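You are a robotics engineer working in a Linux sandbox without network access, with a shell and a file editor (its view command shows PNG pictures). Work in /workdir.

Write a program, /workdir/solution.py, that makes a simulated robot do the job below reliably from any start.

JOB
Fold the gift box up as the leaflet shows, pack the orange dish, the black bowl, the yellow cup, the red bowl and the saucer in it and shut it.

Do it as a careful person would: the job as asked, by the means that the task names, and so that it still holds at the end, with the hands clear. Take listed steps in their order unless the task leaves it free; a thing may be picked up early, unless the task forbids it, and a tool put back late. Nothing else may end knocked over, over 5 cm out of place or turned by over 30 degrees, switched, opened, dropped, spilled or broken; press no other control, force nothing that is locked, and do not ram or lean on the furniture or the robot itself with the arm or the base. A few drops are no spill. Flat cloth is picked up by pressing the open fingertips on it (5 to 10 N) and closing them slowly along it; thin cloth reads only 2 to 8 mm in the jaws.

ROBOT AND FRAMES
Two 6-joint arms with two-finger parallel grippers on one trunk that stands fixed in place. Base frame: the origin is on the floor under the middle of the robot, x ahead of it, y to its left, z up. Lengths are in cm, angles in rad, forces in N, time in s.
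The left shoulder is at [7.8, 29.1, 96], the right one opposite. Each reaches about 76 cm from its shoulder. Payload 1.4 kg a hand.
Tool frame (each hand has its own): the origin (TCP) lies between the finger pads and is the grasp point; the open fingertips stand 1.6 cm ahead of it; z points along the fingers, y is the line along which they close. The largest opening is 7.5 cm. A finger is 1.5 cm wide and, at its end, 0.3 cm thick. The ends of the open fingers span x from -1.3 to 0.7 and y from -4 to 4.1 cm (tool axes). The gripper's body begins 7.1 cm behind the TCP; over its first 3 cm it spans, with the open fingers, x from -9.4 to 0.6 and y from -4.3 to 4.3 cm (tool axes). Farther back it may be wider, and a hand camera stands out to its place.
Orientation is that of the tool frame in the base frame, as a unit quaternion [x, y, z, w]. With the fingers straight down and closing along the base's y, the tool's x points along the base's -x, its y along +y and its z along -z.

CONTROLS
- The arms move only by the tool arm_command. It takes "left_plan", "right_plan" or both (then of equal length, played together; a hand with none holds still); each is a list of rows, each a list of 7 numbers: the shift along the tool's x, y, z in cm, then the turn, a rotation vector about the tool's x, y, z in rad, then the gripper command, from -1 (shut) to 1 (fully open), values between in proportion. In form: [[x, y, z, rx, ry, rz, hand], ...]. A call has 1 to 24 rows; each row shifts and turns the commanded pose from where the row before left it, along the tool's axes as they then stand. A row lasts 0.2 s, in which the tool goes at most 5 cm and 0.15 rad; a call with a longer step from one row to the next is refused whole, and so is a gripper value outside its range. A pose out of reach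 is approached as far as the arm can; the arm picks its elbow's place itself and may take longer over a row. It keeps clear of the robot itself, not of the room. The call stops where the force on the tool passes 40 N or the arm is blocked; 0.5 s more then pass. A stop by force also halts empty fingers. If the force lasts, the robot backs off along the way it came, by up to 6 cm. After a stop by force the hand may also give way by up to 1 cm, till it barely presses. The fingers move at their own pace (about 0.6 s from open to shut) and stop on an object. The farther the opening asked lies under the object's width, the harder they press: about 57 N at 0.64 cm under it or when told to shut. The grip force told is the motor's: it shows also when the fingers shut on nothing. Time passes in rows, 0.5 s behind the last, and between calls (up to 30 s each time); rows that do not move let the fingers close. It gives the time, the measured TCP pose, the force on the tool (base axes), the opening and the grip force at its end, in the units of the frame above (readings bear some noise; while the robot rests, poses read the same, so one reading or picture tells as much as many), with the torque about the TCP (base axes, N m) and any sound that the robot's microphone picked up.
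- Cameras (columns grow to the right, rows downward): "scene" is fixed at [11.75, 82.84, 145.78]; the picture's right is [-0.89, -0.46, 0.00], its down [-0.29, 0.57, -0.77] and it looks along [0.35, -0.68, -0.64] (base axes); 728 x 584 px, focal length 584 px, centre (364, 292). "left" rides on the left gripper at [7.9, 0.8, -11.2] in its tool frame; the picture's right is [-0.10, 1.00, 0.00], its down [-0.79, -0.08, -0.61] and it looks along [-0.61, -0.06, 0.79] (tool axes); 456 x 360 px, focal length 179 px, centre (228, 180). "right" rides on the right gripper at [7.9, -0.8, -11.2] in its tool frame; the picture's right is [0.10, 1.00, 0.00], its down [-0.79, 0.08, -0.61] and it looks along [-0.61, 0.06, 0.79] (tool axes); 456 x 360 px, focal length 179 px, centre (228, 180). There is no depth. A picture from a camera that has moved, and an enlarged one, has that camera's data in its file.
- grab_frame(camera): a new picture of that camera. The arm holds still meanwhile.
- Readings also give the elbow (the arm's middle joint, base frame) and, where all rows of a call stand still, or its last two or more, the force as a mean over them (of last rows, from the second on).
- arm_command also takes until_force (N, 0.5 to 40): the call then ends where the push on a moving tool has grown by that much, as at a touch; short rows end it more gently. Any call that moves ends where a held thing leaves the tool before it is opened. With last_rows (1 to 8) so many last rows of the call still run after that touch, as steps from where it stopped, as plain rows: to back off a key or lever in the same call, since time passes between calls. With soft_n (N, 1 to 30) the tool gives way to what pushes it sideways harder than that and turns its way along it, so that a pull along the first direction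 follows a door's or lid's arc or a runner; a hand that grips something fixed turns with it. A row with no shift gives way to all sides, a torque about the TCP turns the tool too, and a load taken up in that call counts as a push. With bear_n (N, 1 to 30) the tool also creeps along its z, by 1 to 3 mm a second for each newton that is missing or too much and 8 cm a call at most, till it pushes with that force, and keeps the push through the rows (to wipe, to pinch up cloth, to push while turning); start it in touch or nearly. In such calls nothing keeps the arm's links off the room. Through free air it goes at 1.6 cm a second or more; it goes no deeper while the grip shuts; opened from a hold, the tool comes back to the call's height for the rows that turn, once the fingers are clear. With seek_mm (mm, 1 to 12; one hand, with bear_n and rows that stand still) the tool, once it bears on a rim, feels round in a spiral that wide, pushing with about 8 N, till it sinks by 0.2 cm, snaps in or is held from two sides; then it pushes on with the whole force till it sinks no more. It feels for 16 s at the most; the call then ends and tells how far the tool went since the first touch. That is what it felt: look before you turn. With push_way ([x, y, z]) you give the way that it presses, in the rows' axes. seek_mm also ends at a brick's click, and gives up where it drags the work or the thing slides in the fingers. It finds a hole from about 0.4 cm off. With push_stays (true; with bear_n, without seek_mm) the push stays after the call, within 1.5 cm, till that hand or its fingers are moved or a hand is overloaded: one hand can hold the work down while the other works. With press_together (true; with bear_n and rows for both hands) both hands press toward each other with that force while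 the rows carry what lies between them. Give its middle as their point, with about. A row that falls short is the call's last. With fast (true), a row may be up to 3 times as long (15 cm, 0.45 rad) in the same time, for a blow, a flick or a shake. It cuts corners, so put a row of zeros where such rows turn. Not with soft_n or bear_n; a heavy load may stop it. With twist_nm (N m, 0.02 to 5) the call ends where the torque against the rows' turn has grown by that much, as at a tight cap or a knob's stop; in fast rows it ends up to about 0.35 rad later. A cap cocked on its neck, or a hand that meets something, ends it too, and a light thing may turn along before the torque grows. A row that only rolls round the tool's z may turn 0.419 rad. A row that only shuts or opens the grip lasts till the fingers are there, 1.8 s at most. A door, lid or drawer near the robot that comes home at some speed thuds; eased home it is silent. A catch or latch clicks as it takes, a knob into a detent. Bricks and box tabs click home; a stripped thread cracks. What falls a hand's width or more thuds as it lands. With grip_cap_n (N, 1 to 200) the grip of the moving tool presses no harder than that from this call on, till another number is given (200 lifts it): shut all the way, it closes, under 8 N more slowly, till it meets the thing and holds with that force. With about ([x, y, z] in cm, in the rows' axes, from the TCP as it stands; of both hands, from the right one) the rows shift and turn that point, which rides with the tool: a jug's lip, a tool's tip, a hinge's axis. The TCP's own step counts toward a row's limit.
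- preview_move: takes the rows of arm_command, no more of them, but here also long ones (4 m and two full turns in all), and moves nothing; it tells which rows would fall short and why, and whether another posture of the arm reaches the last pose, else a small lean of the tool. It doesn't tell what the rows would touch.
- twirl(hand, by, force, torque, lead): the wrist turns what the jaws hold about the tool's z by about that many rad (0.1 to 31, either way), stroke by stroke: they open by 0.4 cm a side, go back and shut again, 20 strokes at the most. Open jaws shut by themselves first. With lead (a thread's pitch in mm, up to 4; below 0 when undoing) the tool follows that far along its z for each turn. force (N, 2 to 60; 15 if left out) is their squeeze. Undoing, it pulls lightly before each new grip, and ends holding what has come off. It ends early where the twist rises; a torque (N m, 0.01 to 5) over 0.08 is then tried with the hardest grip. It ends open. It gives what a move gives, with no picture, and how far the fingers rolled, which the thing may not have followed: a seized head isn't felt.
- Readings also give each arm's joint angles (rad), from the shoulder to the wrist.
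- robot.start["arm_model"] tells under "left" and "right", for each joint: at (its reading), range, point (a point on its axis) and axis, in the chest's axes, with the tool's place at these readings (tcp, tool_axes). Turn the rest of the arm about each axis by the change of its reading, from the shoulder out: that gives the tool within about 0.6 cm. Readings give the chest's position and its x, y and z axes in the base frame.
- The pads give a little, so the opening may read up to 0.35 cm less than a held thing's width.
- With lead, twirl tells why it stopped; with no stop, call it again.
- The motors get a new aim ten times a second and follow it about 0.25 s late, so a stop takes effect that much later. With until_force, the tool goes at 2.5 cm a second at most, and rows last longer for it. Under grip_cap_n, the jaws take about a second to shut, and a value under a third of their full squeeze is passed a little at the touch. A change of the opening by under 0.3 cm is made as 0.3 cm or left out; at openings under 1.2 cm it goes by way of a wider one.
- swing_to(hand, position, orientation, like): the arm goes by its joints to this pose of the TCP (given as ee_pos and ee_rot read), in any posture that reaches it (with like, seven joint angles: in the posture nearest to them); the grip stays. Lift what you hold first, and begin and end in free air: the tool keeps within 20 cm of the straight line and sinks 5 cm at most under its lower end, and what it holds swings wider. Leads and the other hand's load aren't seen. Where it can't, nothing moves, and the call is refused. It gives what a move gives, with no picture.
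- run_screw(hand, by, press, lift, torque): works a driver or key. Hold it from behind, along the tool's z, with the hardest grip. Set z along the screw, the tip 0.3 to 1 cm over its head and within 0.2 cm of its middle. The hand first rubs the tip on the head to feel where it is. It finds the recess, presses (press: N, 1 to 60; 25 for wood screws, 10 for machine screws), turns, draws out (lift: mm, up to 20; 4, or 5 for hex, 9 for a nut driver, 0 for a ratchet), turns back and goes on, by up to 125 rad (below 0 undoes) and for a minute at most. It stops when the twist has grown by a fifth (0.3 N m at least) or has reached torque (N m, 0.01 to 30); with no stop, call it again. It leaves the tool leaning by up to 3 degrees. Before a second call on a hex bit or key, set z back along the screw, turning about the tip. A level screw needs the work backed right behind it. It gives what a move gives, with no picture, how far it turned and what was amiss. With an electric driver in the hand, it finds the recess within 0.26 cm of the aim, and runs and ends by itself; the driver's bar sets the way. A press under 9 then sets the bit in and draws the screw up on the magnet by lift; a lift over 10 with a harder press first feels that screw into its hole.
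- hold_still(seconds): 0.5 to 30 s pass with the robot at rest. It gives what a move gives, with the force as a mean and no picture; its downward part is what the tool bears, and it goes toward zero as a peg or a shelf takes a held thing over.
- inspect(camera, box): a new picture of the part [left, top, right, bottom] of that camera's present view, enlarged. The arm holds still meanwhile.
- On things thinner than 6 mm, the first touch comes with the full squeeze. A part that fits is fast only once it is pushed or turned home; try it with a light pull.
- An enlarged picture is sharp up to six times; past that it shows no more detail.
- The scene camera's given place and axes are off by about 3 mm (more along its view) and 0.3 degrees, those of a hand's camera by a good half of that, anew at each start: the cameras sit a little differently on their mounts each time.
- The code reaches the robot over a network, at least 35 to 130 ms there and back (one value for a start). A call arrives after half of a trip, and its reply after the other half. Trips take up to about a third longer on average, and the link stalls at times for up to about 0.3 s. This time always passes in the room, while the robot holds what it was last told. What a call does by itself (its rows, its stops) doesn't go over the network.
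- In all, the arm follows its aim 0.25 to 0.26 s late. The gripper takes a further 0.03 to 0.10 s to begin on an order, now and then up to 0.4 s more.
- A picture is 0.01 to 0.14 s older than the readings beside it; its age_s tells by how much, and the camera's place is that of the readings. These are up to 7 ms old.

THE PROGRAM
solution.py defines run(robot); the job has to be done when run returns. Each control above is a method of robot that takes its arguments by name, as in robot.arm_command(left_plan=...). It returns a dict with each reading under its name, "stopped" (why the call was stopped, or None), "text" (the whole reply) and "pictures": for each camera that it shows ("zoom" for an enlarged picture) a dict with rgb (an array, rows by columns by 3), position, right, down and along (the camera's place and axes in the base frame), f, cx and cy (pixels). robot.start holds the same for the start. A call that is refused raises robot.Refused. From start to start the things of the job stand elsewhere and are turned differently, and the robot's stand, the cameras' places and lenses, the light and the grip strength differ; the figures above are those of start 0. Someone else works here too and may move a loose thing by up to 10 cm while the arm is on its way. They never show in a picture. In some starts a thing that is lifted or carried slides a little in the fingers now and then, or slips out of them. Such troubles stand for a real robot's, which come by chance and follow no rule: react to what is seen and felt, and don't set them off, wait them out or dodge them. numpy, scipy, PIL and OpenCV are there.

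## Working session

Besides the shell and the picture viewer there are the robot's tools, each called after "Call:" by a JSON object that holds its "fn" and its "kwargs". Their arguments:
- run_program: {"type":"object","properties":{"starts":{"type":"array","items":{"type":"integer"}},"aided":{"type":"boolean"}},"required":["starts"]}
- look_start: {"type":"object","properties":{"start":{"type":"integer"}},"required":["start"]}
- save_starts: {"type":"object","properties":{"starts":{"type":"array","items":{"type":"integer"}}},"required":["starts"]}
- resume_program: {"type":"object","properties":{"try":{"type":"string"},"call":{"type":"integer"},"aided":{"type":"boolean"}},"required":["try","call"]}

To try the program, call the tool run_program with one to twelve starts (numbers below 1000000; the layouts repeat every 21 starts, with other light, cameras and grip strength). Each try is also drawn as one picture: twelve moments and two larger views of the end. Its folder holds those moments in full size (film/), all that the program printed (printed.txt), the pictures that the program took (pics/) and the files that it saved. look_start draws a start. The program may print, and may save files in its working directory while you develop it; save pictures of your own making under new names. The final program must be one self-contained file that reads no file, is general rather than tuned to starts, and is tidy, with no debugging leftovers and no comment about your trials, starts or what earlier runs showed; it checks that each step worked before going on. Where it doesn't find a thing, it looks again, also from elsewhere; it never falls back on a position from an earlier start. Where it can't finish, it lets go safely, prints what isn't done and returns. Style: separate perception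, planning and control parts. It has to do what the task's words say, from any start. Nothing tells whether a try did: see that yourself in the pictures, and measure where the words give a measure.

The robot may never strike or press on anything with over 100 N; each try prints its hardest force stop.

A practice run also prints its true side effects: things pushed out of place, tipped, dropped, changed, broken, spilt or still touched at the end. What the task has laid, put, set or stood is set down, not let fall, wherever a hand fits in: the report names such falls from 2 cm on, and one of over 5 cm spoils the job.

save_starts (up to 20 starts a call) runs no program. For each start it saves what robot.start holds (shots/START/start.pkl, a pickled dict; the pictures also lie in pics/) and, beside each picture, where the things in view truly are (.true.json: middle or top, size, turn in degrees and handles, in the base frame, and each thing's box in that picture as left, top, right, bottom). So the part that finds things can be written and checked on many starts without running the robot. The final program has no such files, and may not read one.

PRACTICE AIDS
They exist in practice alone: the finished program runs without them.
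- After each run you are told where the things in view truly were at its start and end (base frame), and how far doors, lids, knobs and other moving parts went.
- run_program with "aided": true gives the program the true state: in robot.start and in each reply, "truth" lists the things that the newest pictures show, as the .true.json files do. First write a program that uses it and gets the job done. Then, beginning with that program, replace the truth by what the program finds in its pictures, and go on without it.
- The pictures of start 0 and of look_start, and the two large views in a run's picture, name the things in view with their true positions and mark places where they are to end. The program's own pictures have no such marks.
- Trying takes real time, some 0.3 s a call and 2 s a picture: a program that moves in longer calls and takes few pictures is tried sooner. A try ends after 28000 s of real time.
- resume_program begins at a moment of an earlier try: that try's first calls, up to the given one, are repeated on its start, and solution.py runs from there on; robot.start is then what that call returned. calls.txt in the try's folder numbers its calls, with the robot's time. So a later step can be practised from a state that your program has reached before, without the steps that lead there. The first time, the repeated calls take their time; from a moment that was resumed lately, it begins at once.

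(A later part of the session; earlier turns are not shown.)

```bash
cd /workdir; wc -l src/*.py; cat src/a_head.py; cat src/e_control.py
```

```text
    86 src/a_head.py
   364 src/b_models.py
   511 src/c_see.py
   153 src/c_see2.py
   862 src/d_plan.py
   388 src/d_plan2.py
   236 src/e_control.py
   688 src/f_job.py
  3288 total
"""Fold a mailer box from its flat blank, pack five dishes in it and shut it.

Parts: models (arm, hand, box), perception, planning, control and the job itself.
Lengths are in cm, forces in N and angles in rad unless a name or a comment says degrees.
"""
import contextlib
import copy
import itertools
import math
from collections import Counter

import cv2
import numpy as np
from scipy.ndimage import uniform_filter
from scipy.spatial import ConvexHull, cKDTree
from scipy.spatial.transform import Rotation

TABLE = 74.0
UP = np.array([0.0, 0.0, 1.0])
HANDS = {"left": 1.0, "right": -1.0}
OTHER = {"left": "right", "right": "left"}
DEG = math.pi / 180
SQUARE = math.pi / 2


class Failed(Exception):
    """The job can't be finished."""


class Setback(Exception):
    """A step has gone wrong and has to be planned anew."""


class Changed(Setback):
    """Things aren't as the plan took them to be."""


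def vec(*values):
    return np.array(values, float)


def unit(v):
    v = np.asarray(v, float)
    return v / np.linalg.norm(v)


def turn(rotvec):
    """Rotation matrix of a rotation vector."""
    return cv2.Rodrigues(np.asarray(rotvec, float))[0]


def rotvec_of(matrix):
    return Rotation.from_matrix(matrix).as_rotvec()


def rx(a):
    return turn((a, 0, 0))


def ry(a):
    return turn((0, a, 0))


def rz(a):
    return turn((0, 0, a))


def axes(z, x):
    """Orientation with the given z axis and its x axis as near to x as can be."""
    z = unit(z)
    x = unit(np.asarray(x, float) - np.dot(x, z) * z)
    return np.stack([x, np.cross(z, x), z], 1)


def dot(a, b):
    return (a * b).sum(-1)


def steps(first, last, step):
    """Evenly spaced values after first, up to last, at most a step apart."""
    return np.linspace(first, last, math.ceil(abs(last - first) / step + 1e-6) + 1)[1:]


def wrap(a):
    return (a + math.pi) % (2 * math.pi) - math.pi


# ======================================================================================
# Control
# ======================================================================================

class Arm:
    """One arm: turns goals into rows, allowing for its calibration, friction and softness."""

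    def __init__(self, hand, belief, reply):
        self.hand, self.belief = hand, belief
        self.q = None
        self.read(reply)
        self.aim = self.q.copy()            # joint angles last commanded
        self.aim_pose = self.read_pose
        self.sag = np.zeros(6)              # lag at rest that is neither friction nor load
        self.heading = np.zeros(6)          # the way each joint last went
        self.grip = self.opening
        self.goal = Goal(self.point(), self.pose()[1])

    def read(self, reply):
        q = np.array(reply[self.hand + "_joint angles"])[[0, 1, 3, 4, 5, 6]]
        if self.q is not None:
            self.belief.arm_moved(self.hand, q - self.q)
        self.q = q
        self.read_pose = (np.array(reply[self.hand + "_ee_pos"]),
                          Rotation.from_quat(reply[self.hand + "_ee_rot"]).as_matrix())
        self.opening = reply[self.hand + "_opening"]
        self.squeeze = reply[self.hand + "_grasp_force"]
        self.wrench = np.array([*reply[self.hand + "_wrist_force"], *reply[self.hand + "_moment"]])

    @property
    def strain(self):
        """Each joint's lag behind its command: its torque over its stiffness."""
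        return self.aim - self.q - self.sag

    def twist_per_state(self):
        return self.belief.arm_twist(self.hand, self.q, self.strain)

    def pose(self):
        """The true TCP and orientation, as far as they are known."""
        twist = self.twist_per_state() @ self.belief.mean
        return self.read_pose[0] + twist[:3], turn(twist[3:]) @ self.read_pose[1]

    def point(self, at=TIP):
        tcp, rot = self.pose()
        return tcp + rot @ at

    def load(self, at=TIP):
        """The force that the tool exerts at a point, from the joints' lag."""
        tcp, rot = self.read_pose
        per_newton = jacobian(self.hand, self.q, tcp + rot @ at)[:3].T / 100 / JOINT_STIFFNESS[:, None]
        lag = self.strain - JOINT_SLACK * self.heading
        return np.linalg.lstsq(per_newton / JOINT_SLACK[:, None], lag / JOINT_SLACK, rcond=None)[0]

    def lag_for(self, q, goal):
        tcp, rot = forward(self.hand, q)
        lag = give(self.hand, q, tcp + rot @ goal.at, goal.force, goal.moment)
        return lag / max(1.0, overreach(self.hand, q, lag))

    def posture(self):
        """The joint angles of a faultless arm that had its tool where this one truly is."""
        q = inverse(self.hand, *self.pose())
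        return q if joint_margin(q) > -0.2 else self.q

    def joints_for(self, goal, guess):
        """The readings at which the tool is truly at a goal, and the lag that exerts its load."""
        q = guess
        for _ in range(3):
            lag = self.lag_for(q, goal)
            twist = self.belief.arm_twist(self.hand, q, lag) @ self.belief.mean
            q = inverse(self.hand, goal.tcp - twist[:3], turn(-twist[3:]) @ goal.rot)
            if joint_margin(q) < -0.1:
                raise Setback(f"the {self.hand} hand can't reach {np.round(goal.point)}")
        return q, self.lag_for(q, goal)

    def waypoints(self, goals, step, turn_step):
        """Goals a row apart, from where the tool is; a load sets in gently, as the tool may not be in touch yet."""
        last = self.goal.but(point=self.point(self.goal.at), rot=self.pose()[1])
        for goal in goals:
            count = None
            while count != 1:
                distance = np.linalg.norm(goal.point - last.tcp - last.rot @ goal.at)
                force_step = min(6.0, 1.2 + 0.5 * np.linalg.norm(last.force))
                count = math.ceil(max(1, distance / step, np.linalg.norm(rotvec_of(last.rot.T @ goal.rot)) / turn_step,
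                                      np.linalg.norm(goal.force - last.force) / force_step) - 1e-6)
                last = last.toward(goal, 1 / count)
                yield last

    def aims(self, goals, step, turn_step):
        """Joint commands with finger openings, one a row."""
        q, lag, aims = self.q, self.lag_for(self.q, self.goal), []
        for goal in self.waypoints(goals, step, turn_step):
            q_next, lag_next = self.joints_for(goal, q)
            self.heading = np.where(np.abs(q_next - q) > 0.0015, np.sign(q_next - q),
                                    np.where(np.abs(lag_next - lag) > 0.003, np.sign(lag_next - lag), self.heading))
            q, lag = q_next, lag_next
            if goal.opening is not None:
                self.grip = goal.opening
            aims.append((q + lag + self.sag + JOINT_SLACK * self.heading, self.grip))
        self.goal = goals[-1]
        return aims

    def rows(self, aims, limit=1):
        rows = []
        for aim, grip in aims:
            self.aim = np.clip(aim, JOINT_LOW, JOINT_HIGH)
            (tcp, rot), (tcp_next, rot_next) = self.aim_pose, forward(self.hand, self.aim)
            spin = rotvec_of(rot.T @ rot_next)
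            count = math.ceil(max(1, np.linalg.norm(tcp_next - tcp) / 4.9 / limit, np.linalg.norm(spin) / 0.148 / limit))
            for i in range(count):
                shift = (rot @ turn(spin * i / count)).T @ (tcp_next - tcp) / count
                rows.append([*shift.tolist(), *(spin / count).tolist(),
                             float(np.clip(2 * grip / FULL_OPENING - 1, -1, 1))])
            self.aim_pose = tcp_next, rot_next
        return rows

    def learn_sag(self):
        """After a move through free air, the lag that friction doesn't explain is sag; if it is far too
        much for that, the robot's commanded pose isn't where it was taken to be."""
        lag = self.aim - self.q - JOINT_SLACK * self.heading
        if np.abs(lag).max() < 0.05:
            self.sag = lag
        else:
            self.aim = self.aim - lag + self.sag
            self.aim_pose = forward(self.hand, self.aim)

    def infer_command(self):
        """The robot has not taken the rows as given; the motors' torque tells where its command is."""
        self.aim = self.q + self.sag - give(self.hand, self.q, self.read_pose[0], self.wrench[:3], 100 * self.wrench[3:])
        self.aim_pose = forward(self.hand, self.aim)
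        self.goal = Goal(self.point(), self.pose()[1], force=self.load())

    def forget_command(self):
        """The robot has set its commanded pose to the measured one."""
        self.aim, self.aim_pose = self.q.copy(), self.read_pose
        self.heading = np.zeros(6)
        self.goal = Goal(self.point(), self.pose()[1])


class Rig:
    """Both arms and the cameras."""

    def __init__(self, robot):
        self.robot = robot
        self.belief = Belief()
        self.arms = {hand: Arm(hand, self.belief, robot.start) for hand in HANDS}
        self.scene_picture = robot.start["pictures"]["scene"]
        self.clicks = 0

    @property
    def box(self):
        return self.belief.box

    def call(self, name, **arguments):
        try:
            reply = getattr(self.robot, name)(**arguments)
        except self.robot.Refused as refusal:
            for arm in self.arms.values():
                arm.infer_command()
            raise Setback(f"a call was refused: {refusal}") from refusal
        if "left_joint angles" in reply:
            for arm in self.arms.values():
                arm.read(reply)
        self.clicks += reply["text"].partition("heard:")[2].partition("\n")[0].count("click")
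        return reply

    def play(self, plans, **options):
        """Sends rows, which have to be played to their end."""
        length = max(len(rows) for rows in plans.values())
        for rows in plans.values():
            rows += [[0.0] * 6 + rows[-1][6:]] * (length - len(rows))
        for first in range(0, length, 24):
            reply = self.call("arm_command", **options,
                              **{hand + "_plan": rows[first:first + 24] for hand, rows in plans.items()})
            if reply["stopped"]:
                for hand in plans:
                    self.arms[hand].forget_command()
                raise Setback(reply["stopped"])
            if "out of reach" in reply["text"]:
                for hand in plans:
                    self.arms[hand].infer_command()
                raise Setback("a move fell short")

    def move(self, goals, speed=10.0, free=False, dwell=0, **options):
        """Takes hands through lists of goals at about that many cm a second."""
        plans = {}
        for hand, path in goals.items():
            arm = self.arms[hand]
            aims = arm.aims(path, speed * 0.2, min(0.13, speed * 0.025))
            plans[hand] = arm.rows(aims + aims[-1:] * dwell)
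        self.play(plans, **options)
        if free:
            for hand in goals:
                self.arms[hand].learn_sag()

    def settle(self, hand, goal, tolerance=0.25, speed=10.0):
        """Moves through free air and corrects until the tool is at the goal."""
        arm = self.arms[hand]
        for _ in range(3):
            self.move({hand: [goal]}, speed, free=True)
            if (np.linalg.norm(arm.point(goal.at) - goal.point) < tolerance
                    and np.linalg.norm(rotvec_of(arm.pose()[1].T @ goal.rot)) < tolerance / 10):
                break

    def view(self, camera, picture=None):
        """A picture with its camera corrected and the robot's own parts masked."""
        if picture is None:
            picture = self.call("grab_frame", camera=camera)["pictures"][camera]
        if camera == "scene":
            matrix = np.zeros((6, len(self.belief.mean)))
            matrix[:, Belief.SCENE] = np.eye(6)
            view = View(picture, np.array(picture["position"], float), matrix)
        else:
            view = View(picture, self.arms[camera].read_pose[0], self.arms[camera].twist_per_state())
        view.correct(self.belief.mean)
        for hand, arm in self.arms.items():
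            tcp, rot = arm.pose()
            hulls = [hull @ rot.T + tcp for hull in hand_hulls(arm.opening)]
            if hand == camera:
                hulls = hulls[:-2]
            else:
                hulls += link_hulls(hand, arm.q)
            for hull in hulls:
                view.hide(hull, 0.15 if hand == camera else 0.5)
        return view

    def scene_close_up(self, centre, radius):
        """An enlarged view from the scene camera."""
        whole = self.view("scene", self.scene_picture)
        pixel, depth = whole.project(centre)
        height, width = whole.hidden.shape
        half = min(radius * whole.f / depth / height * 2, 1.0) * vec(width, height) / 2
        pixel = np.clip(pixel, half, vec(width, height) - half)
        window = [int(v) for v in (*(pixel - half), *(pixel + half))]
        return self.view("scene", self.call("inspect", camera="scene", box=window)["pictures"]["zoom"])
```

```bash
cd /workdir; head -c 29000 src/f_job.py
```

```text
# ======================================================================================
# Control: moving about and looking
# ======================================================================================

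class Motion:
    """Moves that all tasks are made of."""

    def __init__(self, robot):
        self.rig, self.room = Rig(robot), Room()
        self.planner, self.arms, self.belief = Planner(self.room), self.rig.arms, self.rig.belief

    @property
    def box(self):
        return self.belief.box

    def balls(self, hand):
        return arm_balls(hand, self.arms[hand].posture(), self.arms[hand].opening)

    def clearance(self, hand, opening, held=None):
        return self.planner.clearance(hand, opening, self.box, self.balls(OTHER[hand]), held)

    def travel(self, hand, goal, held=None):
        """Takes a hand through free air to a goal; the jaws stay as they are if they hold a dish."""
        route = self.planner.route(hand, self.arms[hand].posture(), inverse(hand, goal.tcp, goal.rot),
                                   self.clearance(hand, goal.opening, held))
        self.rig.move({hand: [step.but(opening=None if held else goal.opening) for step in route]},
                      16 if held else 22, free=True)

    def rest(self, hand):
        goal = Goal(vec(27, 44 * HANDS[hand], TABLE + 24), DOWN, TIP, FULL_OPENING)
        if np.linalg.norm(self.arms[hand].point() - goal.point) > 5:
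            self.travel(hand, goal)

    def lift(self, hand, height, opening=0.0):
        """Takes the load off a hand, opens it slowly and raises it."""
        arm = self.arms[hand]
        goal = unloaded(arm.goal).but(point=arm.point(arm.goal.at))
        path = [goal] + [goal.but(opening=part * opening) for part in (0.5, 0.7, 0.85, 1, 1) if opening]
        self.insist(hand, path + [path[-1].but(height * UP)], 10, free=True)

    def insist(self, hand, path, speed, against=None, **options):
        """Follows a path under load, while a hand that holds the box takes up half of the sideways push.

        Jaws that close round a turning panel may be taken for a lost grip; the path then goes on.
        """
        arm = self.arms[hand]
        for stops in itertools.count():
            goals = {hand: path}
            if against:
                goals[OTHER[hand]] = [against.but(force=against.force - goal.force * vec(0.5, 0.5, 0)) for goal in path]
            try:
                return self.rig.move(goals, speed, **options)
            except Setback as setback:
                if "left the tool" not in str(setback) or stops == 4:
                    raise
            misses = [np.linalg.norm(arm.point(goal.at) - goal.point) for goal in path]
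            path = path[min(int(np.argmin(misses)) + 1, len(path) - 1):]

    def land(self, hand, goal):
        """Brings a hand down on a spot, anew if friction in its joints has put it aside, and then loads it."""
        arm, offset = self.arms[hand], np.zeros(3)
        for _ in range(3):
            self.rig.settle(hand, unloaded(goal).but(offset + UP), 0.2, 8)
            self.insist(hand, [unloaded(goal).but(offset), goal.but(offset, force=0.2 * goal.force, moment=0.2 * goal.moment)],
                        4, dwell=1)
            miss = (arm.point(goal.at) - goal.point) * vec(1, 1, 0)
            if np.linalg.norm(miss) < 0.35:
                break
            offset -= 0.8 * miss
        self.insist(hand, [goal.but(offset)], 4, dwell=1)

    def clench(self, hand, goal):
        """Shuts the jaws with their full squeeze; they may stall where they were in touch before."""
        arm = self.arms[hand]
        for _ in range(3):
            self.insist(hand, [goal.but(opening=0.0)], 4, dwell=4, grip_cap_n=200)
            if arm.squeeze > 35:
                break
            self.insist(hand, [goal.but(opening=arm.opening + 1.4)], 4, dwell=3)

    def wait(self, seconds):
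        self.rig.call("hold_still", seconds=seconds)

    def let_go_of_all(self):
        """Frees both hands from whatever they touch, the less loaded one first."""
        for arm in sorted(self.arms.values(), key=lambda arm: arm.goal.force[2], reverse=True):
            for back, up in ((4, 4), (0, 6), (2, 0)):
                here = Goal(arm.point(), arm.pose()[1])
                if here.point[2] > TABLE + 22:
                    break
                try:
                    openings = np.minimum(arm.opening + vec(0.2, 0.5, 0.8, 1.2, 1.6), FULL_OPENING)
                    path = [here] + [here.but(opening=opening) for opening in openings] + [here.backed(back)]
                    self.insist(arm.hand, path + [path[-1].but(up * UP)], 6, free=True)
                    break
                except Setback as setback:
                    print(f"backing off: {setback}")


class Looking(Motion):
    """Keeps the beliefs about the box, the room and the dishes up to date."""

    SIGHTS = [(48, -38), (48, 38), (30, -25), (30, 25), (64, -25), (64, 25), (35, -52), (35, 52), (45, -5), (45, 5)]

    def picture(self, camera):
        return self.rig.scene_close_up(self.box.point((0, 6, 0)), 30) if camera == "scene" else self.rig.view(camera)

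    def look(self, hand, guesses=()):
        """Takes pictures until one shows the box, with the hand's own camera first; returns those taken, if one did."""
        views = []
        for camera in (hand, "scene", OTHER[hand]):
            views.append(self.picture(camera))
            if self.belief.update(views[-1], guesses):
                return views
        for view in views:
            if self.belief.find_again(view):
                self.belief.update(self.picture(hand))
                return views
        return None

    def go_to_see(self, hand, target, bearing=0.0):
        """Takes a hand to where its camera sees a point; returns whether there is such a place."""
        self.rest(OTHER[hand])
        goal = self.planner.lookout(hand, target, bearing, self.clearance(hand, FULL_OPENING))
        if goal:
            self.travel(hand, goal)
        return goal is not None

    def review(self, hand, names, guesses=()):
        """Looks, from elsewhere if need be, until the box's place and some of its creases are known."""
        def known():
            return seen and not set(names) & (set(self.belief.unsure()) | self.belief.unseen)

        def open_guesses():
            return guesses if self.belief.unseen else ()

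        self.belief.unseen = set(names)
        if guesses:
            self.belief.expect_angles(*guesses[0])
        seen = self.look(hand, guesses)
        if seen and not known():
            self.belief.update(self.picture("scene"), open_guesses())
        for hand, bearing in itertools.product((hand, OTHER[hand]), (0, 45 * DEG, -45 * DEG)):
            if known():
                return
            target = np.mean([self.box.hinge(name)[0] for name in names] + [self.box.point((0, 0, 0))], 0)
            if self.go_to_see(hand, target, bearing):
                seen = self.look(hand, open_guesses()) or seen
        if not seen:
            raise Setback("the box isn't as expected")

    def survey(self):
        """Finds the box, the table and the leaflet, from the first pictures and, where they don't do, from others."""
        views = [self.rig.view(camera, self.rig.robot.start["pictures"][camera]) for camera in ("scene", *HANDS)]
        views = [view for view in views if self.belief.update(view)]
        for hand, aside in itertools.product(HANDS, (8, -8, 0)):
            if len(views) >= 2:
                break
            arm = self.arms[hand]
            self.rig.move({hand: [Goal(vec(28, (22 + aside) * HANDS[hand], TABLE + 27), DOWN, TIP, arm.grip)]}, 15, free=True)
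            views += [view for view in map(self.rig.view, ("scene", hand)) if self.belief.update(view)]
        self.room.survey(views, self.box)
        if self.room.outline is None:
            raise Failed("the box isn't to be seen")
        self.room.note(self.room.sightings(views, DISHES), 0.62)

    def lost_dishes(self):
        return [name for name in DISHES if name not in self.room.dishes and name not in self.belief.contents]

    def seek_dishes(self):
        """Looks in the box and all over the table for the dishes whose places aren't known, less choosy as it goes."""
        sights, best = [self.box.place[:2]] * self.belief.locked + self.SIGHTS, {}
        for count, (bearing, (x, y)) in enumerate(itertools.product((0, 45 * DEG, -45 * DEG), sights)):
            hand = "left" if y > 0 else "right"
            if self.lost_dishes() and self.go_to_see(hand, vec(x, y, TABLE), bearing):
                views = [self.rig.view(hand), self.rig.view("scene")]
                self.belief.update(views[0])
                best = {name: max(sighting, best.get(name, sighting))
                        for name, sighting in self.room.sightings(views, self.lost_dishes()).items()}
                self.room.note(best, max(0.3, 0.75 - 0.04 * count))
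        for name in self.lost_dishes():
            raise Failed(f"the {name} isn't to be seen")

    def confirm(self, hand, planned, names=()):
        """Looks once more before the hand sets to work: things may have been moved while it was on its way."""
        dishes, views = dict(self.room.dishes), self.look(hand)
        if not views:
            raise Setback("the box isn't as expected")
        if (np.linalg.norm((self.box.place - planned.place) * vec(1, 1, 12)) > 2.5
                or any(abs(self.box.fold(name) - planned.fold(name)) > 12 * DEG for name in names)):
            raise Changed("the box isn't as planned")
        near = [name for name in dishes if np.linalg.norm(dishes[name] - self.box.point((0, 6, 0))) < 35]
        self.room.note(self.room.sightings(views[:1], near), 0.68)
        for name in near:
            if np.linalg.norm(self.room.dishes[name] - dishes[name]) > 4:
                raise Changed(f"the {name} isn't where it was")


# ======================================================================================
# Control: folding
# ======================================================================================

class Folding(Looking):
    """One method for each kind of task on the box."""

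    def get_ready(self, task, height):
        """Brings the hands into place for a task; returns the working hand and its style."""
        planned, hand, style = self.box, task.way.hand, task.way.style
        if task.holder:
            holder, above = OTHER[hand], task.holding.ready(task.holding.goals(planned, task.holder.style)[0], 5)
            if not balls_gap(arm_balls(holder, inverse(holder, above.tcp, above.rot)), self.balls(hand)) > 7:
                self.rest(hand)
            self.travel(holder, above)
            self.confirm(holder, planned)
            self.hold(task.holding, task.holder)
        else:
            self.rest(OTHER[hand])
        self.travel(hand, task.ready(task.goals(self.box, style)[0], height))
        self.confirm(hand, planned, {task.name} & set(PANELS))
        return hand, style

    def hold(self, holding, way):
        goal = holding.goals(self.box, way.style)[0]
        self.rig.settle(way.hand, holding.ready(goal, holding.hover), 0.4)
        self.insist(way.hand, [unloaded(goal)] * 3 + [goal], 5, grip_cap_n=200)

    def expect(self, name, angle, spread, slide):
        """A panel has been let go at about an angle, and the box may have slid."""
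        self.belief.expect(name, angle, spread)
        self.belief.loosen_place(slide)

    def drag(self, task):
        hand, _ = self.get_ready(task, 5)
        self.hold(task, task.way)
        holds = {way.hand: (holding, way.style) for holding, way in ((task, task.way), (task.holding, task.holder)) if way}
        boxes = [self.box.placed(*place) for place in path_between(self.box.place, task.path[-1])]
        paths = {}
        for each, (holding, style) in holds.items():
            goals = [holding.goals(box, style)[0] for box in boxes]
            pull = TABLE_FRICTION * holding.press * unit((goals[-1].point - self.arms[each].point()) * vec(1, 1, 0))
            paths[each] = [goal.but(force=goal.force + pull) for goal in goals]
        try:
            self.rig.move(paths, 7, dwell=1)
            misses = {each: (path[-1].point - self.arms[each].point()) * vec(1, 1, 0) for each, path in paths.items()}
            self.rig.move({each: [paths[each][-1].but(miss)] for each, miss in misses.items()}, 7, dwell=1)
        finally:
            self.belief.slid(min(boxes, key=lambda box: np.linalg.norm(
                task.goals(box, task.way.style)[0].point - self.arms[hand].point())).place)
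        for each, (holding, _) in holds.items():
            self.lift(each, 8, holding.opening)
        self.review(hand, [])

    def prise(self, task):
        hand, style = self.get_ready(task, 4)
        arm, crease = self.arms[hand], task.section(self.box, style)
        self.land(hand, task.landing(crease, task.GAP))
        taken, squeezing = task.landing(crease, 0.0), crease.length - 1.2
        self.insist(hand, [taken.but(opening=squeezing)], 4, dwell=6, grip_cap_n=task.SQUEEZE)
        foot = max(0.0, task.FOOT + arm.opening + 0.15 - taken.opening)
        first = crease.pinch(crease.rest, foot, task.PRESS, task.THRUST)
        error = (arm.point(first.at) - first.point) * vec(1, 1, 0)

        def rolled(begin, end, step):
            return [crease.pinch(angle, foot, task.PRESS, task.THRUST).but(error, opening=squeezing)
                    for angle in (begin, *steps(begin, end, step))]

        angle, peak = crease.rest, crease.rest + crease.roll
        while arm.squeeze > 1.5 and angle < peak:
            begin, angle = angle, min(angle + task.ROLL / 2 + DEG, peak)
            self.insist(hand, rolled(begin, angle, 1.5 * DEG), 4)
        if arm.squeeze > 1.5:
            self.wait(4)
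        crease.rest = rest = max(crease.rest, kept_angle(angle))
        path = rolled(angle, rest + 5 * DEG, 4 * DEG)
        path += [path[-1].but(opening=min(arm.opening + gap, FULL_OPENING), force=-8 * UP) for gap in (0.0, 0.4, 0.8, 1.4)]
        self.insist(hand, path + [unloaded(path[-1]), unloaded(path[-1]).but(4 * UP)], 6)
        self.expect(task.name, 0.8 * rest, 10 * DEG, 0.4)
        self.review(hand, [task.name])

    def bend(self, task):
        hand, style = self.get_ready(task, 4.5)
        crease = task.section(self.box, style)
        bite = task.bite(crease)
        self.rig.settle(hand, crease.fork(crease.rest, bite, 0, 0.7, 0.7), speed=8)
        self.insist(hand, [crease.fork(crease.rest, bite, task.PRESS)], 4, dwell=2, grip_cap_n=200)
        self.insist(hand, [crease.fork(angle, bite, task.PRESS) for angle in steps(crease.rest, task.peak, 5 * DEG)], 5)
        self.wait(5)
        crease.rest = rest = max(crease.rest, kept_angle(task.peak))
        path = [crease.fork(angle, bite, 4) for angle in steps(task.peak, rest, 6 * DEG)]
        path += [crease.fork(rest, bite, 0, gap / 2, gap) for gap in steps(0, 1.6, 0.25)]
        self.insist(hand, path + [path[-1].but((bite + 3) * UP)], 7)
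        self.expect(task.name, rest, 10 * DEG, 1.0)
        self.review(hand, [task.name])

    def flatten(self, task):
        hand, style = self.get_ready(task, 5)
        crease = task.section(self.box, style)
        foot = task.foot(crease)
        landing = task.goal(crease, foot, crease.rest, 0.6)
        self.rig.settle(hand, unloaded(landing).but(UP), 0.2, 8)
        self.insist(hand, [unloaded(landing), landing], 4, dwell=1)
        self.insist(hand, task.stroke(crease, foot), 1.5, grip_cap_n=200, dwell=1)
        self.wait(6)
        crease.rest = max(crease.rest, task.kept)
        path = task.stroke(crease, foot)[::-1] + [task.goal(crease, foot, crease.rest, 1.0)]
        self.insist(hand, path + [unloaded(path[-1]), unloaded(path[-1]).backed(5).but(UP)], 6)
        self.expect(task.name, crease.rest, 8 * DEG, 1.2)
        for child in NAMES:
            if PANELS[child].parent == task.name:
                self.belief.loosen(child, 3 * DEG)
        self.review(hand, [task.name])

    def swing(self, task):
        hand, style = self.get_ready(task, 5)
        box, crease = self.box, task.section(self.box, style)
        self.rig.settle(hand, task.astride(crease, 3.2), 0.3, 8)
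        taken, rest = crease.rest + task.AHEAD, max(crease.rest, task.kept)
        path = [task.astride(crease, 1.4), task.turning(box, style, taken).but(opening=0.6)]
        path += [task.turning(box, style, angle) for angle in (taken, *steps(taken, task.peak, 7 * DEG))]
        self.insist(hand, path, 6, grip_cap_n=200)
        self.wait(4)
        box = box.folded(task.name, rest)
        path = [task.turning(box, style, angle) for angle in steps(task.peak, rest, 7 * DEG)]
        path += [unloaded(path[-1]).but(opening=opening) for opening in steps(0.3, 2.7, 0.6)]
        self.insist(hand, path + [path[-1].but(6 * UP)], 8)
        self.lift(OTHER[hand], 6)
        self.expect(task.name, rest, 10 * DEG, 0.3)
        self.belief.loosen(PANELS[task.name].parent, 2 * DEG)
        self.review(hand, [task.name])

    def review_front(self, hand, *guesses):
        """Tells which of some shapes, each three angles and their spread in degrees, the front wall has taken."""
        self.belief.loosen_place(0.4)
        guesses = [(with_front(self.box, *guess[:3]), dict.fromkeys(FRONT, guess[3] * DEG)) for guess in guesses]
        self.review(hand, FRONT[:1], guesses)

    def raise_front(self, task):
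        hand, style = self.get_ready(task, 4)
        holder, box = self.arms[OTHER[hand]].goal, self.box
        self.rig.settle(hand, unloaded(task.goals(box, style)[0]), 0.4, 8)
        first, *_, last = task.angles(box)
        path = [task.goal(box, style, angle) for angle in (first, *steps(first, last, 4 * DEG))]
        self.insist(hand, path, 6, holder, grip_cap_n=200)
        self.wait(4)
        path = [unloaded(task.goal(box, style, angle)) for angle in steps(last, 70 * DEG, 6 * DEG)]
        self.insist(hand, path + [path[-1].backed(6)], 8, holder)
        self.lift(OTHER[hand], 8)
        self.review_front(hand, (50, 5, 22, 6), (*task.rest(box), 6))

    def break_top(self, task):
        hand, style = self.get_ready(task, 9)
        arm, holder, box = self.arms[hand], self.arms[OTHER[hand]].goal, self.box
        astride, first = task.astride(box, style, 2.4), box.fold("inner wall")
        self.rig.move({hand: [task.ready(astride, 8), task.ready(astride, 4)]}, 8, free=True)
        self.rig.settle(hand, astride.backed(1.5), 0.15, 8)
        self.insist(hand, [astride], 4, dwell=1)
        self.clench(hand, task.goal(box, style, first))
        if arm.opening < 0.1:
            raise Setback("the jaws have missed the inner wall")
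        offset, marks = np.zeros(3), (*np.linspace(first, task.peak, 4), task.peak, task.peak)
        for begin, end in zip(marks, marks[1:]):
            path = [task.goal(box, style, angle) for angle in steps(begin, end, 4 * DEG)]
            self.insist(hand, [goal.but(offset) for goal in path], 5, holder, dwell=1)
            back = unit(path[-1].force)
            offset = offset + back * np.clip((path[-1].point - arm.point(path[-1].at)) @ back, -1.0, 2.0)
        self.wait(5)
        path = [task.astride(task.outcome(box), style, opening) for opening in steps(-0.5, 2.6, 0.5).clip(0)]
        self.insist(hand, path + [path[-1].backed(7)], 7, holder)
        self.lift(OTHER[hand], 8)
        self.review_front(hand, (32, 54, 12, 6), (45, 4, 22, 6))

    def tuck(self, task):
        hand, style = self.get_ready(task, 5)
        holder, box = self.arms[OTHER[hand]].goal, self.box
        self.rig.settle(hand, unloaded(task.goals(box, style)[0]), 0.4, 8)
        first, *_, last = task.angles(box)
        path = [task.goal(box, style, angle) for angle in (first, *steps(first, last, 4 * DEG))]
        self.insist(hand, path, 5, holder, grip_cap_n=200)
        self.insist(hand, [path[-1].but(opening=0.0)], 5, holder, dwell=4)
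        self.pinch_walls(task, box, holder)
        self.lift(OTHER[hand], 8)
        self.review_front(hand, *task.RESULTS)

    def pinch_again(self, task):
        hand, style = self.get_ready(task, 6)
        self.rig.settle(hand, task.goals(self.box, style)[0], 0.3, 8)
        self.pinch_walls(task, self.box)
        self.review_front(hand, *task.RESULTS)

    def pinch_walls(self, task, box, holder=None):
        """Slides the jaws down both walls to the floor and shuts them."""
        hand, style = task.way.hand, task.way.style
        path = [task.pinch(box, style, *stage) for stage in ((3.0, 1.9, 3), (2.0, 2.15, 4), (1.0, 2.4, 4))]
        self.insist(hand, path, 4, holder, dwell=2, grip_cap_n=200)
        short = np.clip((self.arms[hand].point(path[-1].at) - path[-1].point)[2], 0.0, 1.0)
        self.insist(hand, [path[-1].but(-1.5 * short * UP)], 4, holder, dwell=2)
        path = [task.pinch(box, style, 1.0 - short, max(width, 1.0), 0).but(opening=width)
                for width in (2.0, 1.6, 1.2, 0.8) for _ in range(4)]
        self.insist(hand, path, 4, holder)
        self.clench(hand, path[-1])
        path = [path[-1].but(opening=opening) for opening in steps(0.6, 2.6, 0.4)]
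        self.insist(hand, path + [path[-1].but(8 * UP)], 7, holder)

    def seat(self, task):
        hand, style = self.get_ready(task, 4)
        goal = task.goals(self.box, style)[0]
        self.rig.settle(hand, unloaded(goal).but(UP), 0.2)
        self.insist(hand, [goal.but(force=-press * UP) for press in (4, 8, 12, 16, 20, 25) for _ in range(3)], 4)
        self.lift(hand, 6)
        if self.rig.clicks >= 2:
            self.belief.lock()
            self.review_front(hand, (90, 90, 90, 1.5))
        else:
            self.review_front(hand, *Tuck.RESULTS)

    def review_lid(self, hand, *guesses):
        """Tells which of some shapes, each the back wall's and the lid's angle and their spread, the lid has taken."""
        self.belief.loosen_place(0.4)
        guesses = [(self.box.copy(**dict(zip(LID, vec(*guess[:2]) * DEG))), dict.fromkeys(LID, guess[2] * DEG))
                   for guess in guesses]
        self.review(hand, LID[1:], guesses)

    def lift_lid(self, task):
        hand, style = self.get_ready(task, 6)
        box, first = self.box, self.box.fold("back wall")
        astride = task.goal(box, style, first, 2.4)
        self.rig.move({hand: [astride.backed(4.5)]}, 8, free=True)
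        self.rig.settle(hand, astride, 0.3, 8)
        self.insist(hand, [astride.but(opening=1.0), astride.but(opening=0.0)], 5, dwell=4, grip_cap_n=16)
        self.insist(hand, [task.goal(box, style, angle) for angle in steps(first, task.peak, 4 * DEG)], 7)
        self.wait(4)
        rest = 13 * DEG
        box = box.folded("back wall", rest)
        path = [unloaded(task.goal(box, style, angle)) for angle in steps(task.peak, rest, 5 * DEG)]
        path += [task.goal(box, style, rest, opening) for opening in (0.6, 1.2, 2.4)]
        self.insist(hand, path + [path[-1].backed(6)], 8)
        self.lift(OTHER[hand], 8, task.holding.opening)
        self.belief.loosen("flap", 5 * DEG)
        self.review_lid(hand, (12, 5, 6))

    def sweep(self, task, box, first, last, speed=8):
        self.insist(task.way.hand, [task.goal(box, task.way.style, angle) for angle in steps(first, last, 3 * DEG)], speed)

    def push_lid(self, task):
        hand, style = self.get_ready(task, 5)
        box = self.box
        self.rig.settle(hand, unloaded(task.goals(box, style)[0]), 0.4, 8)
        self.sweep(task, box, task.rest(box), task.peak)
        self.wait(4)
        path = [unloaded(task.goal(box, style, angle)) for angle in steps(task.peak, 44 * DEG, 4 * DEG)]
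        self.insist(hand, path + [path[-1].backed(6)], 8)
        self.lift(OTHER[hand], 8, task.holding.opening)
        self.review_lid(hand, (46, 8, 7), (box.fold("back wall") / DEG, box.fold("lid") / DEG, 6))

    def shut(self, task):
        hand, style = self.get_ready(task, 5)
        box, other, horn = self.box, OTHER[hand], task.holding

        def lean(first, last, slack, press):
            return [horn.leaning(box, task.holder.style, angle, slack, press) for angle in steps(first, last, 6 * DEG)]

        def bear(angle, press):
            """Returns whether the lid has come down to the angle."""
            goal = task.goal(box, style, angle)
            self.insist(hand, [goal.but(force=-press * UP)], 4, dwell=2)
            return self.arms[hand].point()[2] < goal.point[2] + 0.1

        self.rig.settle(hand, unloaded(task.goals(box, style)[0]), 0.4, 8)
        self.sweep(task, box, task.rest(box), task.UPRIGHT)
        self.insist(other, lean(0, 0, 0.35, 0) + lean(0, horn.WIDE, 0.35, 0) + lean(horn.WIDE, horn.WIDE, 0, 3), 5)
        self.sweep(task, box, task.UPRIGHT, task.LANDED, 6)
        bear(task.LANDED, 2)
        self.insist(other, lean(horn.WIDE, horn.STEEP, 0.1, 2), 3, dwell=1)
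        for angle in steps(task.LANDED, task.GUIDED, 4.5 * DEG):
            bear(angle, 3)
        guided = any(bear(task.GUIDED, press) for press in (4, 6, 8, 10, 12))
        if not guided:
            self.lift(hand, 15)
        path = lean(horn.STEEP, 45 * DEG, 0.4, 0)
        self.insist(other, path + [path[-1].backed(2), path[-1].backed(9)], 5)
        if guided:
            for press in (5, 9):
                bear(task.peak, press)
            self.wait(4)
            self.lift(hand, 15)
        self.wait(8)
        self.review_lid(hand, *Shut.RESULTS)

    def press_lid(self, task):
        hand, style = self.get_ready(task, 6)
        goal = task.goals(self.box, style)[0]
        self.insist(hand, [unloaded(goal), goal], 4, dwell=2)
        self.wait(8)
        self.lift(hand, 15)
        self.wait(8)
        self.review_lid(hand, *Shut.RESULTS)


# ======================================================================================
# Control: the dishes
# ======================================================================================

class Packing(Looking):
    GRIP = 20.0

    def spot_dish(self, hand, name, around, half):
        """Where the hand's camera sees a dish on the level of a point near it; None if it doesn't."""
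        view = self.rig.view(hand)
        score, centre = self.room.sighting(view, colour_kinds(view), DISHES[name], around, (half, half))
        return vec(*centre) if score > 0.2 + 0.02 * half else None

    def take(self, task):
        """Grips a dish, after feeling the table beside it; returns the goal at which it does."""
        name, hand, (_, heading, *grip) = task.name, task.taken.hand, task.taken.style
        arm, planned, heading = self.arms[hand], self.room.dishes[name], heading + self.box.yaw
        taking = task.taking(self.box, planned)
        self.rest(OTHER[hand])
        self.travel(hand, taking.goal(planned, heading, *grip).backed(6))
        centre = self.spot_dish(hand, name, planned, 13)
        if centre is None:
            del self.room.dishes[name]
            raise Changed(f"the {name} isn't where it was")
        self.room.dishes[name] = centre
        if np.linalg.norm(centre - planned) > 3:
            raise Changed(f"the {name} isn't where it was")
        goal = taking.goal(centre, heading, *grip)
        self.rig.settle(hand, goal.backed(3), 0.2, 8)
        centre = self.spot_dish(hand, name, centre, 2)
        if centre is None:
            raise Setback(f"the {name} can't be seen from close by")
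        goal = taking.goal(centre, heading, *grip)
        touch = goal.but((TABLE - lowest_tip(goal.tcp, goal.rot, goal.opening)) * UP, force=-4 * UP)
        self.insist(hand, [goal.backed(2), goal, touch], 4, dwell=1)
        centre[2] = lowest_tip(*arm.pose(), arm.opening)
        felt = self.spot_dish(hand, name, centre, 1.5)
        goal = taking.goal(centre if felt is None else felt, heading, *grip)
        self.insist(hand, [goal], 4, dwell=1)
        self.insist(hand, [goal.but(opening=0.0)], 4, dwell=6, grip_cap_n=self.GRIP)
        return goal

    def holds(self, task):
        return task.width - 0.9 < self.arms[task.way.hand].opening < task.width + 0.5

    def set_down(self, hand, goal):
        """Lowers a held dish till it bears on what is under it, and opens the jaws slowly."""
        arm, holding = self.arms[hand], goal.but(opening=None)
        self.rig.settle(hand, holding.but(3 * UP), 0.2, 8)
        self.insist(hand, [holding.but(UP), holding, holding.but(force=-3.5 * UP)], 3, dwell=1)
        down = holding.but(point=arm.point(goal.at), force=-UP)
        path = [down.but(opening=opening) for opening in steps(arm.opening, goal.opening, 0.4) for _ in range(2)]
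        self.insist(hand, path, 4, dwell=2)
        self.insist(hand, [unloaded(path[-1]).but(height * UP) for height in (0, 2.5, 7)], 5, free=True)

    def bring(self, task, taken):
        """Takes a dish from the goal at which it was gripped to the task's spot."""
        hand,
```

```bash
cd /workdir; tail -c +28900 src/f_job.py
```

```text
):
        """Takes a dish from the goal at which it was gripped to the task's spot."""
        hand, name, style = task.way.hand, task.name, task.way.style
        arm = self.arms[hand]

        def check_grip():
            if not self.holds(task):
                raise Setback(f"the {name} isn't in the hand")

        check_grip()
        self.rig.move({hand: [taken.but(7 * UP, opening=None)]}, 8, free=True)
        check_grip()
        self.travel(hand, task.goals(self.box, style)[1], name)
        check_grip()
        if isinstance(task, Pack):
            view = self.rig.view(hand)
            view.hide(arm.point(TIP - UP) + (DISHES[name].points - UP) * 1.3, 0.3)
            if not (self.belief.update(view) or self.belief.update(self.picture("scene"))):
                raise Setback("the box isn't as expected")
        self.set_down(hand, task.goals(self.box, style)[0])

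    def transfer(self, task):
        """Moves a dish, or puts it back if it can't be brought to its spot; then looks where it stands."""
        hand, name, taken = task.way.hand, task.name, self.take(task)
        try:
            self.bring(task, taken)
        except Setback:
            if self.holds(task) and self.arms[hand].squeeze > 3:
                self.rig.move({hand: [unloaded(self.arms[hand].goal).but(5 * UP, opening=None)]}, 8, free=True)
                self.travel(hand, taken.but(7 * UP), name)
                self.set_down(hand, taken)
            raise
        finally:
            del self.room.dishes[name]
        centre = self.spot_dish(hand, name, self.box.point(task.way.style[0]), 3)
        if centre is not None:
            self.room.dishes[name] = centre

    def count_packed(self):
        """A dish that lies in the box is packed, unless it would hinder the lid and can be taken again."""
        for name, centre in list(self.room.dishes.items()):
            spot, task = self.box.local(centre), Pack(name, self.box)
            if self.belief.locked and np.abs(spot[:2]).max() < 7.5 and (
                    task.gaps(spot[None], self.box)[0] > -0.8 or self.planner.attempts[str(task)] > 3
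                    or self.planner.choose_transfer(task, self.box) == math.inf):
                self.belief.contents[name] = vec(*spot[:2], CARD)
                del self.room.dishes[name]


# ======================================================================================
# The job
# ======================================================================================

class Job(Folding, Packing):
    SKILLS = {Drag: Folding.drag, Slide: Folding.drag, Prise: Folding.prise, Bend: Folding.bend,
              Flatten: Folding.flatten, Swing: Folding.swing, Raise: Folding.raise_front, Break: Folding.break_top,
              Tuck: Folding.tuck, Pinch: Folding.pinch_again, Seat: Folding.seat, Lift: Folding.lift_lid,
              Push: Folding.push_lid, Shut: Folding.shut, Press: Folding.press_lid,
              Park: Packing.transfer, Draw: Packing.transfer, Pack: Packing.transfer}
    SETBACKS = 6

    def __init__(self, robot):
        super().__init__(robot)
        self.doubts = None      # after a setback, the creases that may have changed

    def carry_out(self, task):
        """Makes one attempt at a task."""
        if self.planner.attempts[str(task)] >= task.tries:
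            raise Failed(f"no attempt to {task} has worked")
        try:
            self.SKILLS[type(task)](self, task)
        except Changed as change:
            print(f"{task}: {change}")
            self.let_go_of_all()
        except Setback as setback:
            print(f"{task}: {setback}")
            self.doubts = [name for name in task.touched if not (self.belief.locked and name in FRONT)]
        finally:
            self.planner.note(task)

    def take_stock(self):
        self.let_go_of_all()
        self.belief.loosen_place(1.5)
        for name in self.doubts:
            self.belief.loosen(name, 15 * DEG)
        self.review(min(HANDS, key=lambda hand: np.linalg.norm(self.arms[hand].point() - self.box.point(UP))), self.doubts)
        self.doubts = None

    def step(self):
        """Does the next task; returns whether there was one."""
        if self.doubts is not None:
            self.take_stock()
        self.seek_dishes()
        self.count_packed()
        task = self.planner.plan(self.box)
        if task:
            self.carry_out(task)
        else:
            for hand in HANDS:
                self.rest(hand)
        return task is not None

    def work(self):
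        setbacks = 0
        while setbacks < self.SETBACKS:
            try:
                if not self.step():
                    return
                setbacks = 0
            except Setback as setback:
                print(setback)
                setbacks += 1
                self.doubts = list(self.doubts or []) if setbacks < 3 else [
                    name for name in NAMES[1:] if not (self.belief.locked and name in FRONT)]
        raise Failed("things aren't as expected")

    def give_up(self, reason):
        self.let_go_of_all()
        for hand in HANDS:
            with contextlib.suppress(Setback):
                self.rest(hand)
        left = dict.fromkeys(str(task) for task, _ in self.planner.remaining(self.box))
        print(f"Stopped, as {reason}. Not done: {', '.join(left) or 'clear the hands'}.")


def run(robot):
    job = Job(robot)
    try:
        job.survey()
        job.work()
        print("The box is folded, packed and shut.")
    except (Failed, Setback) as reason:
        job.give_up(reason)
```

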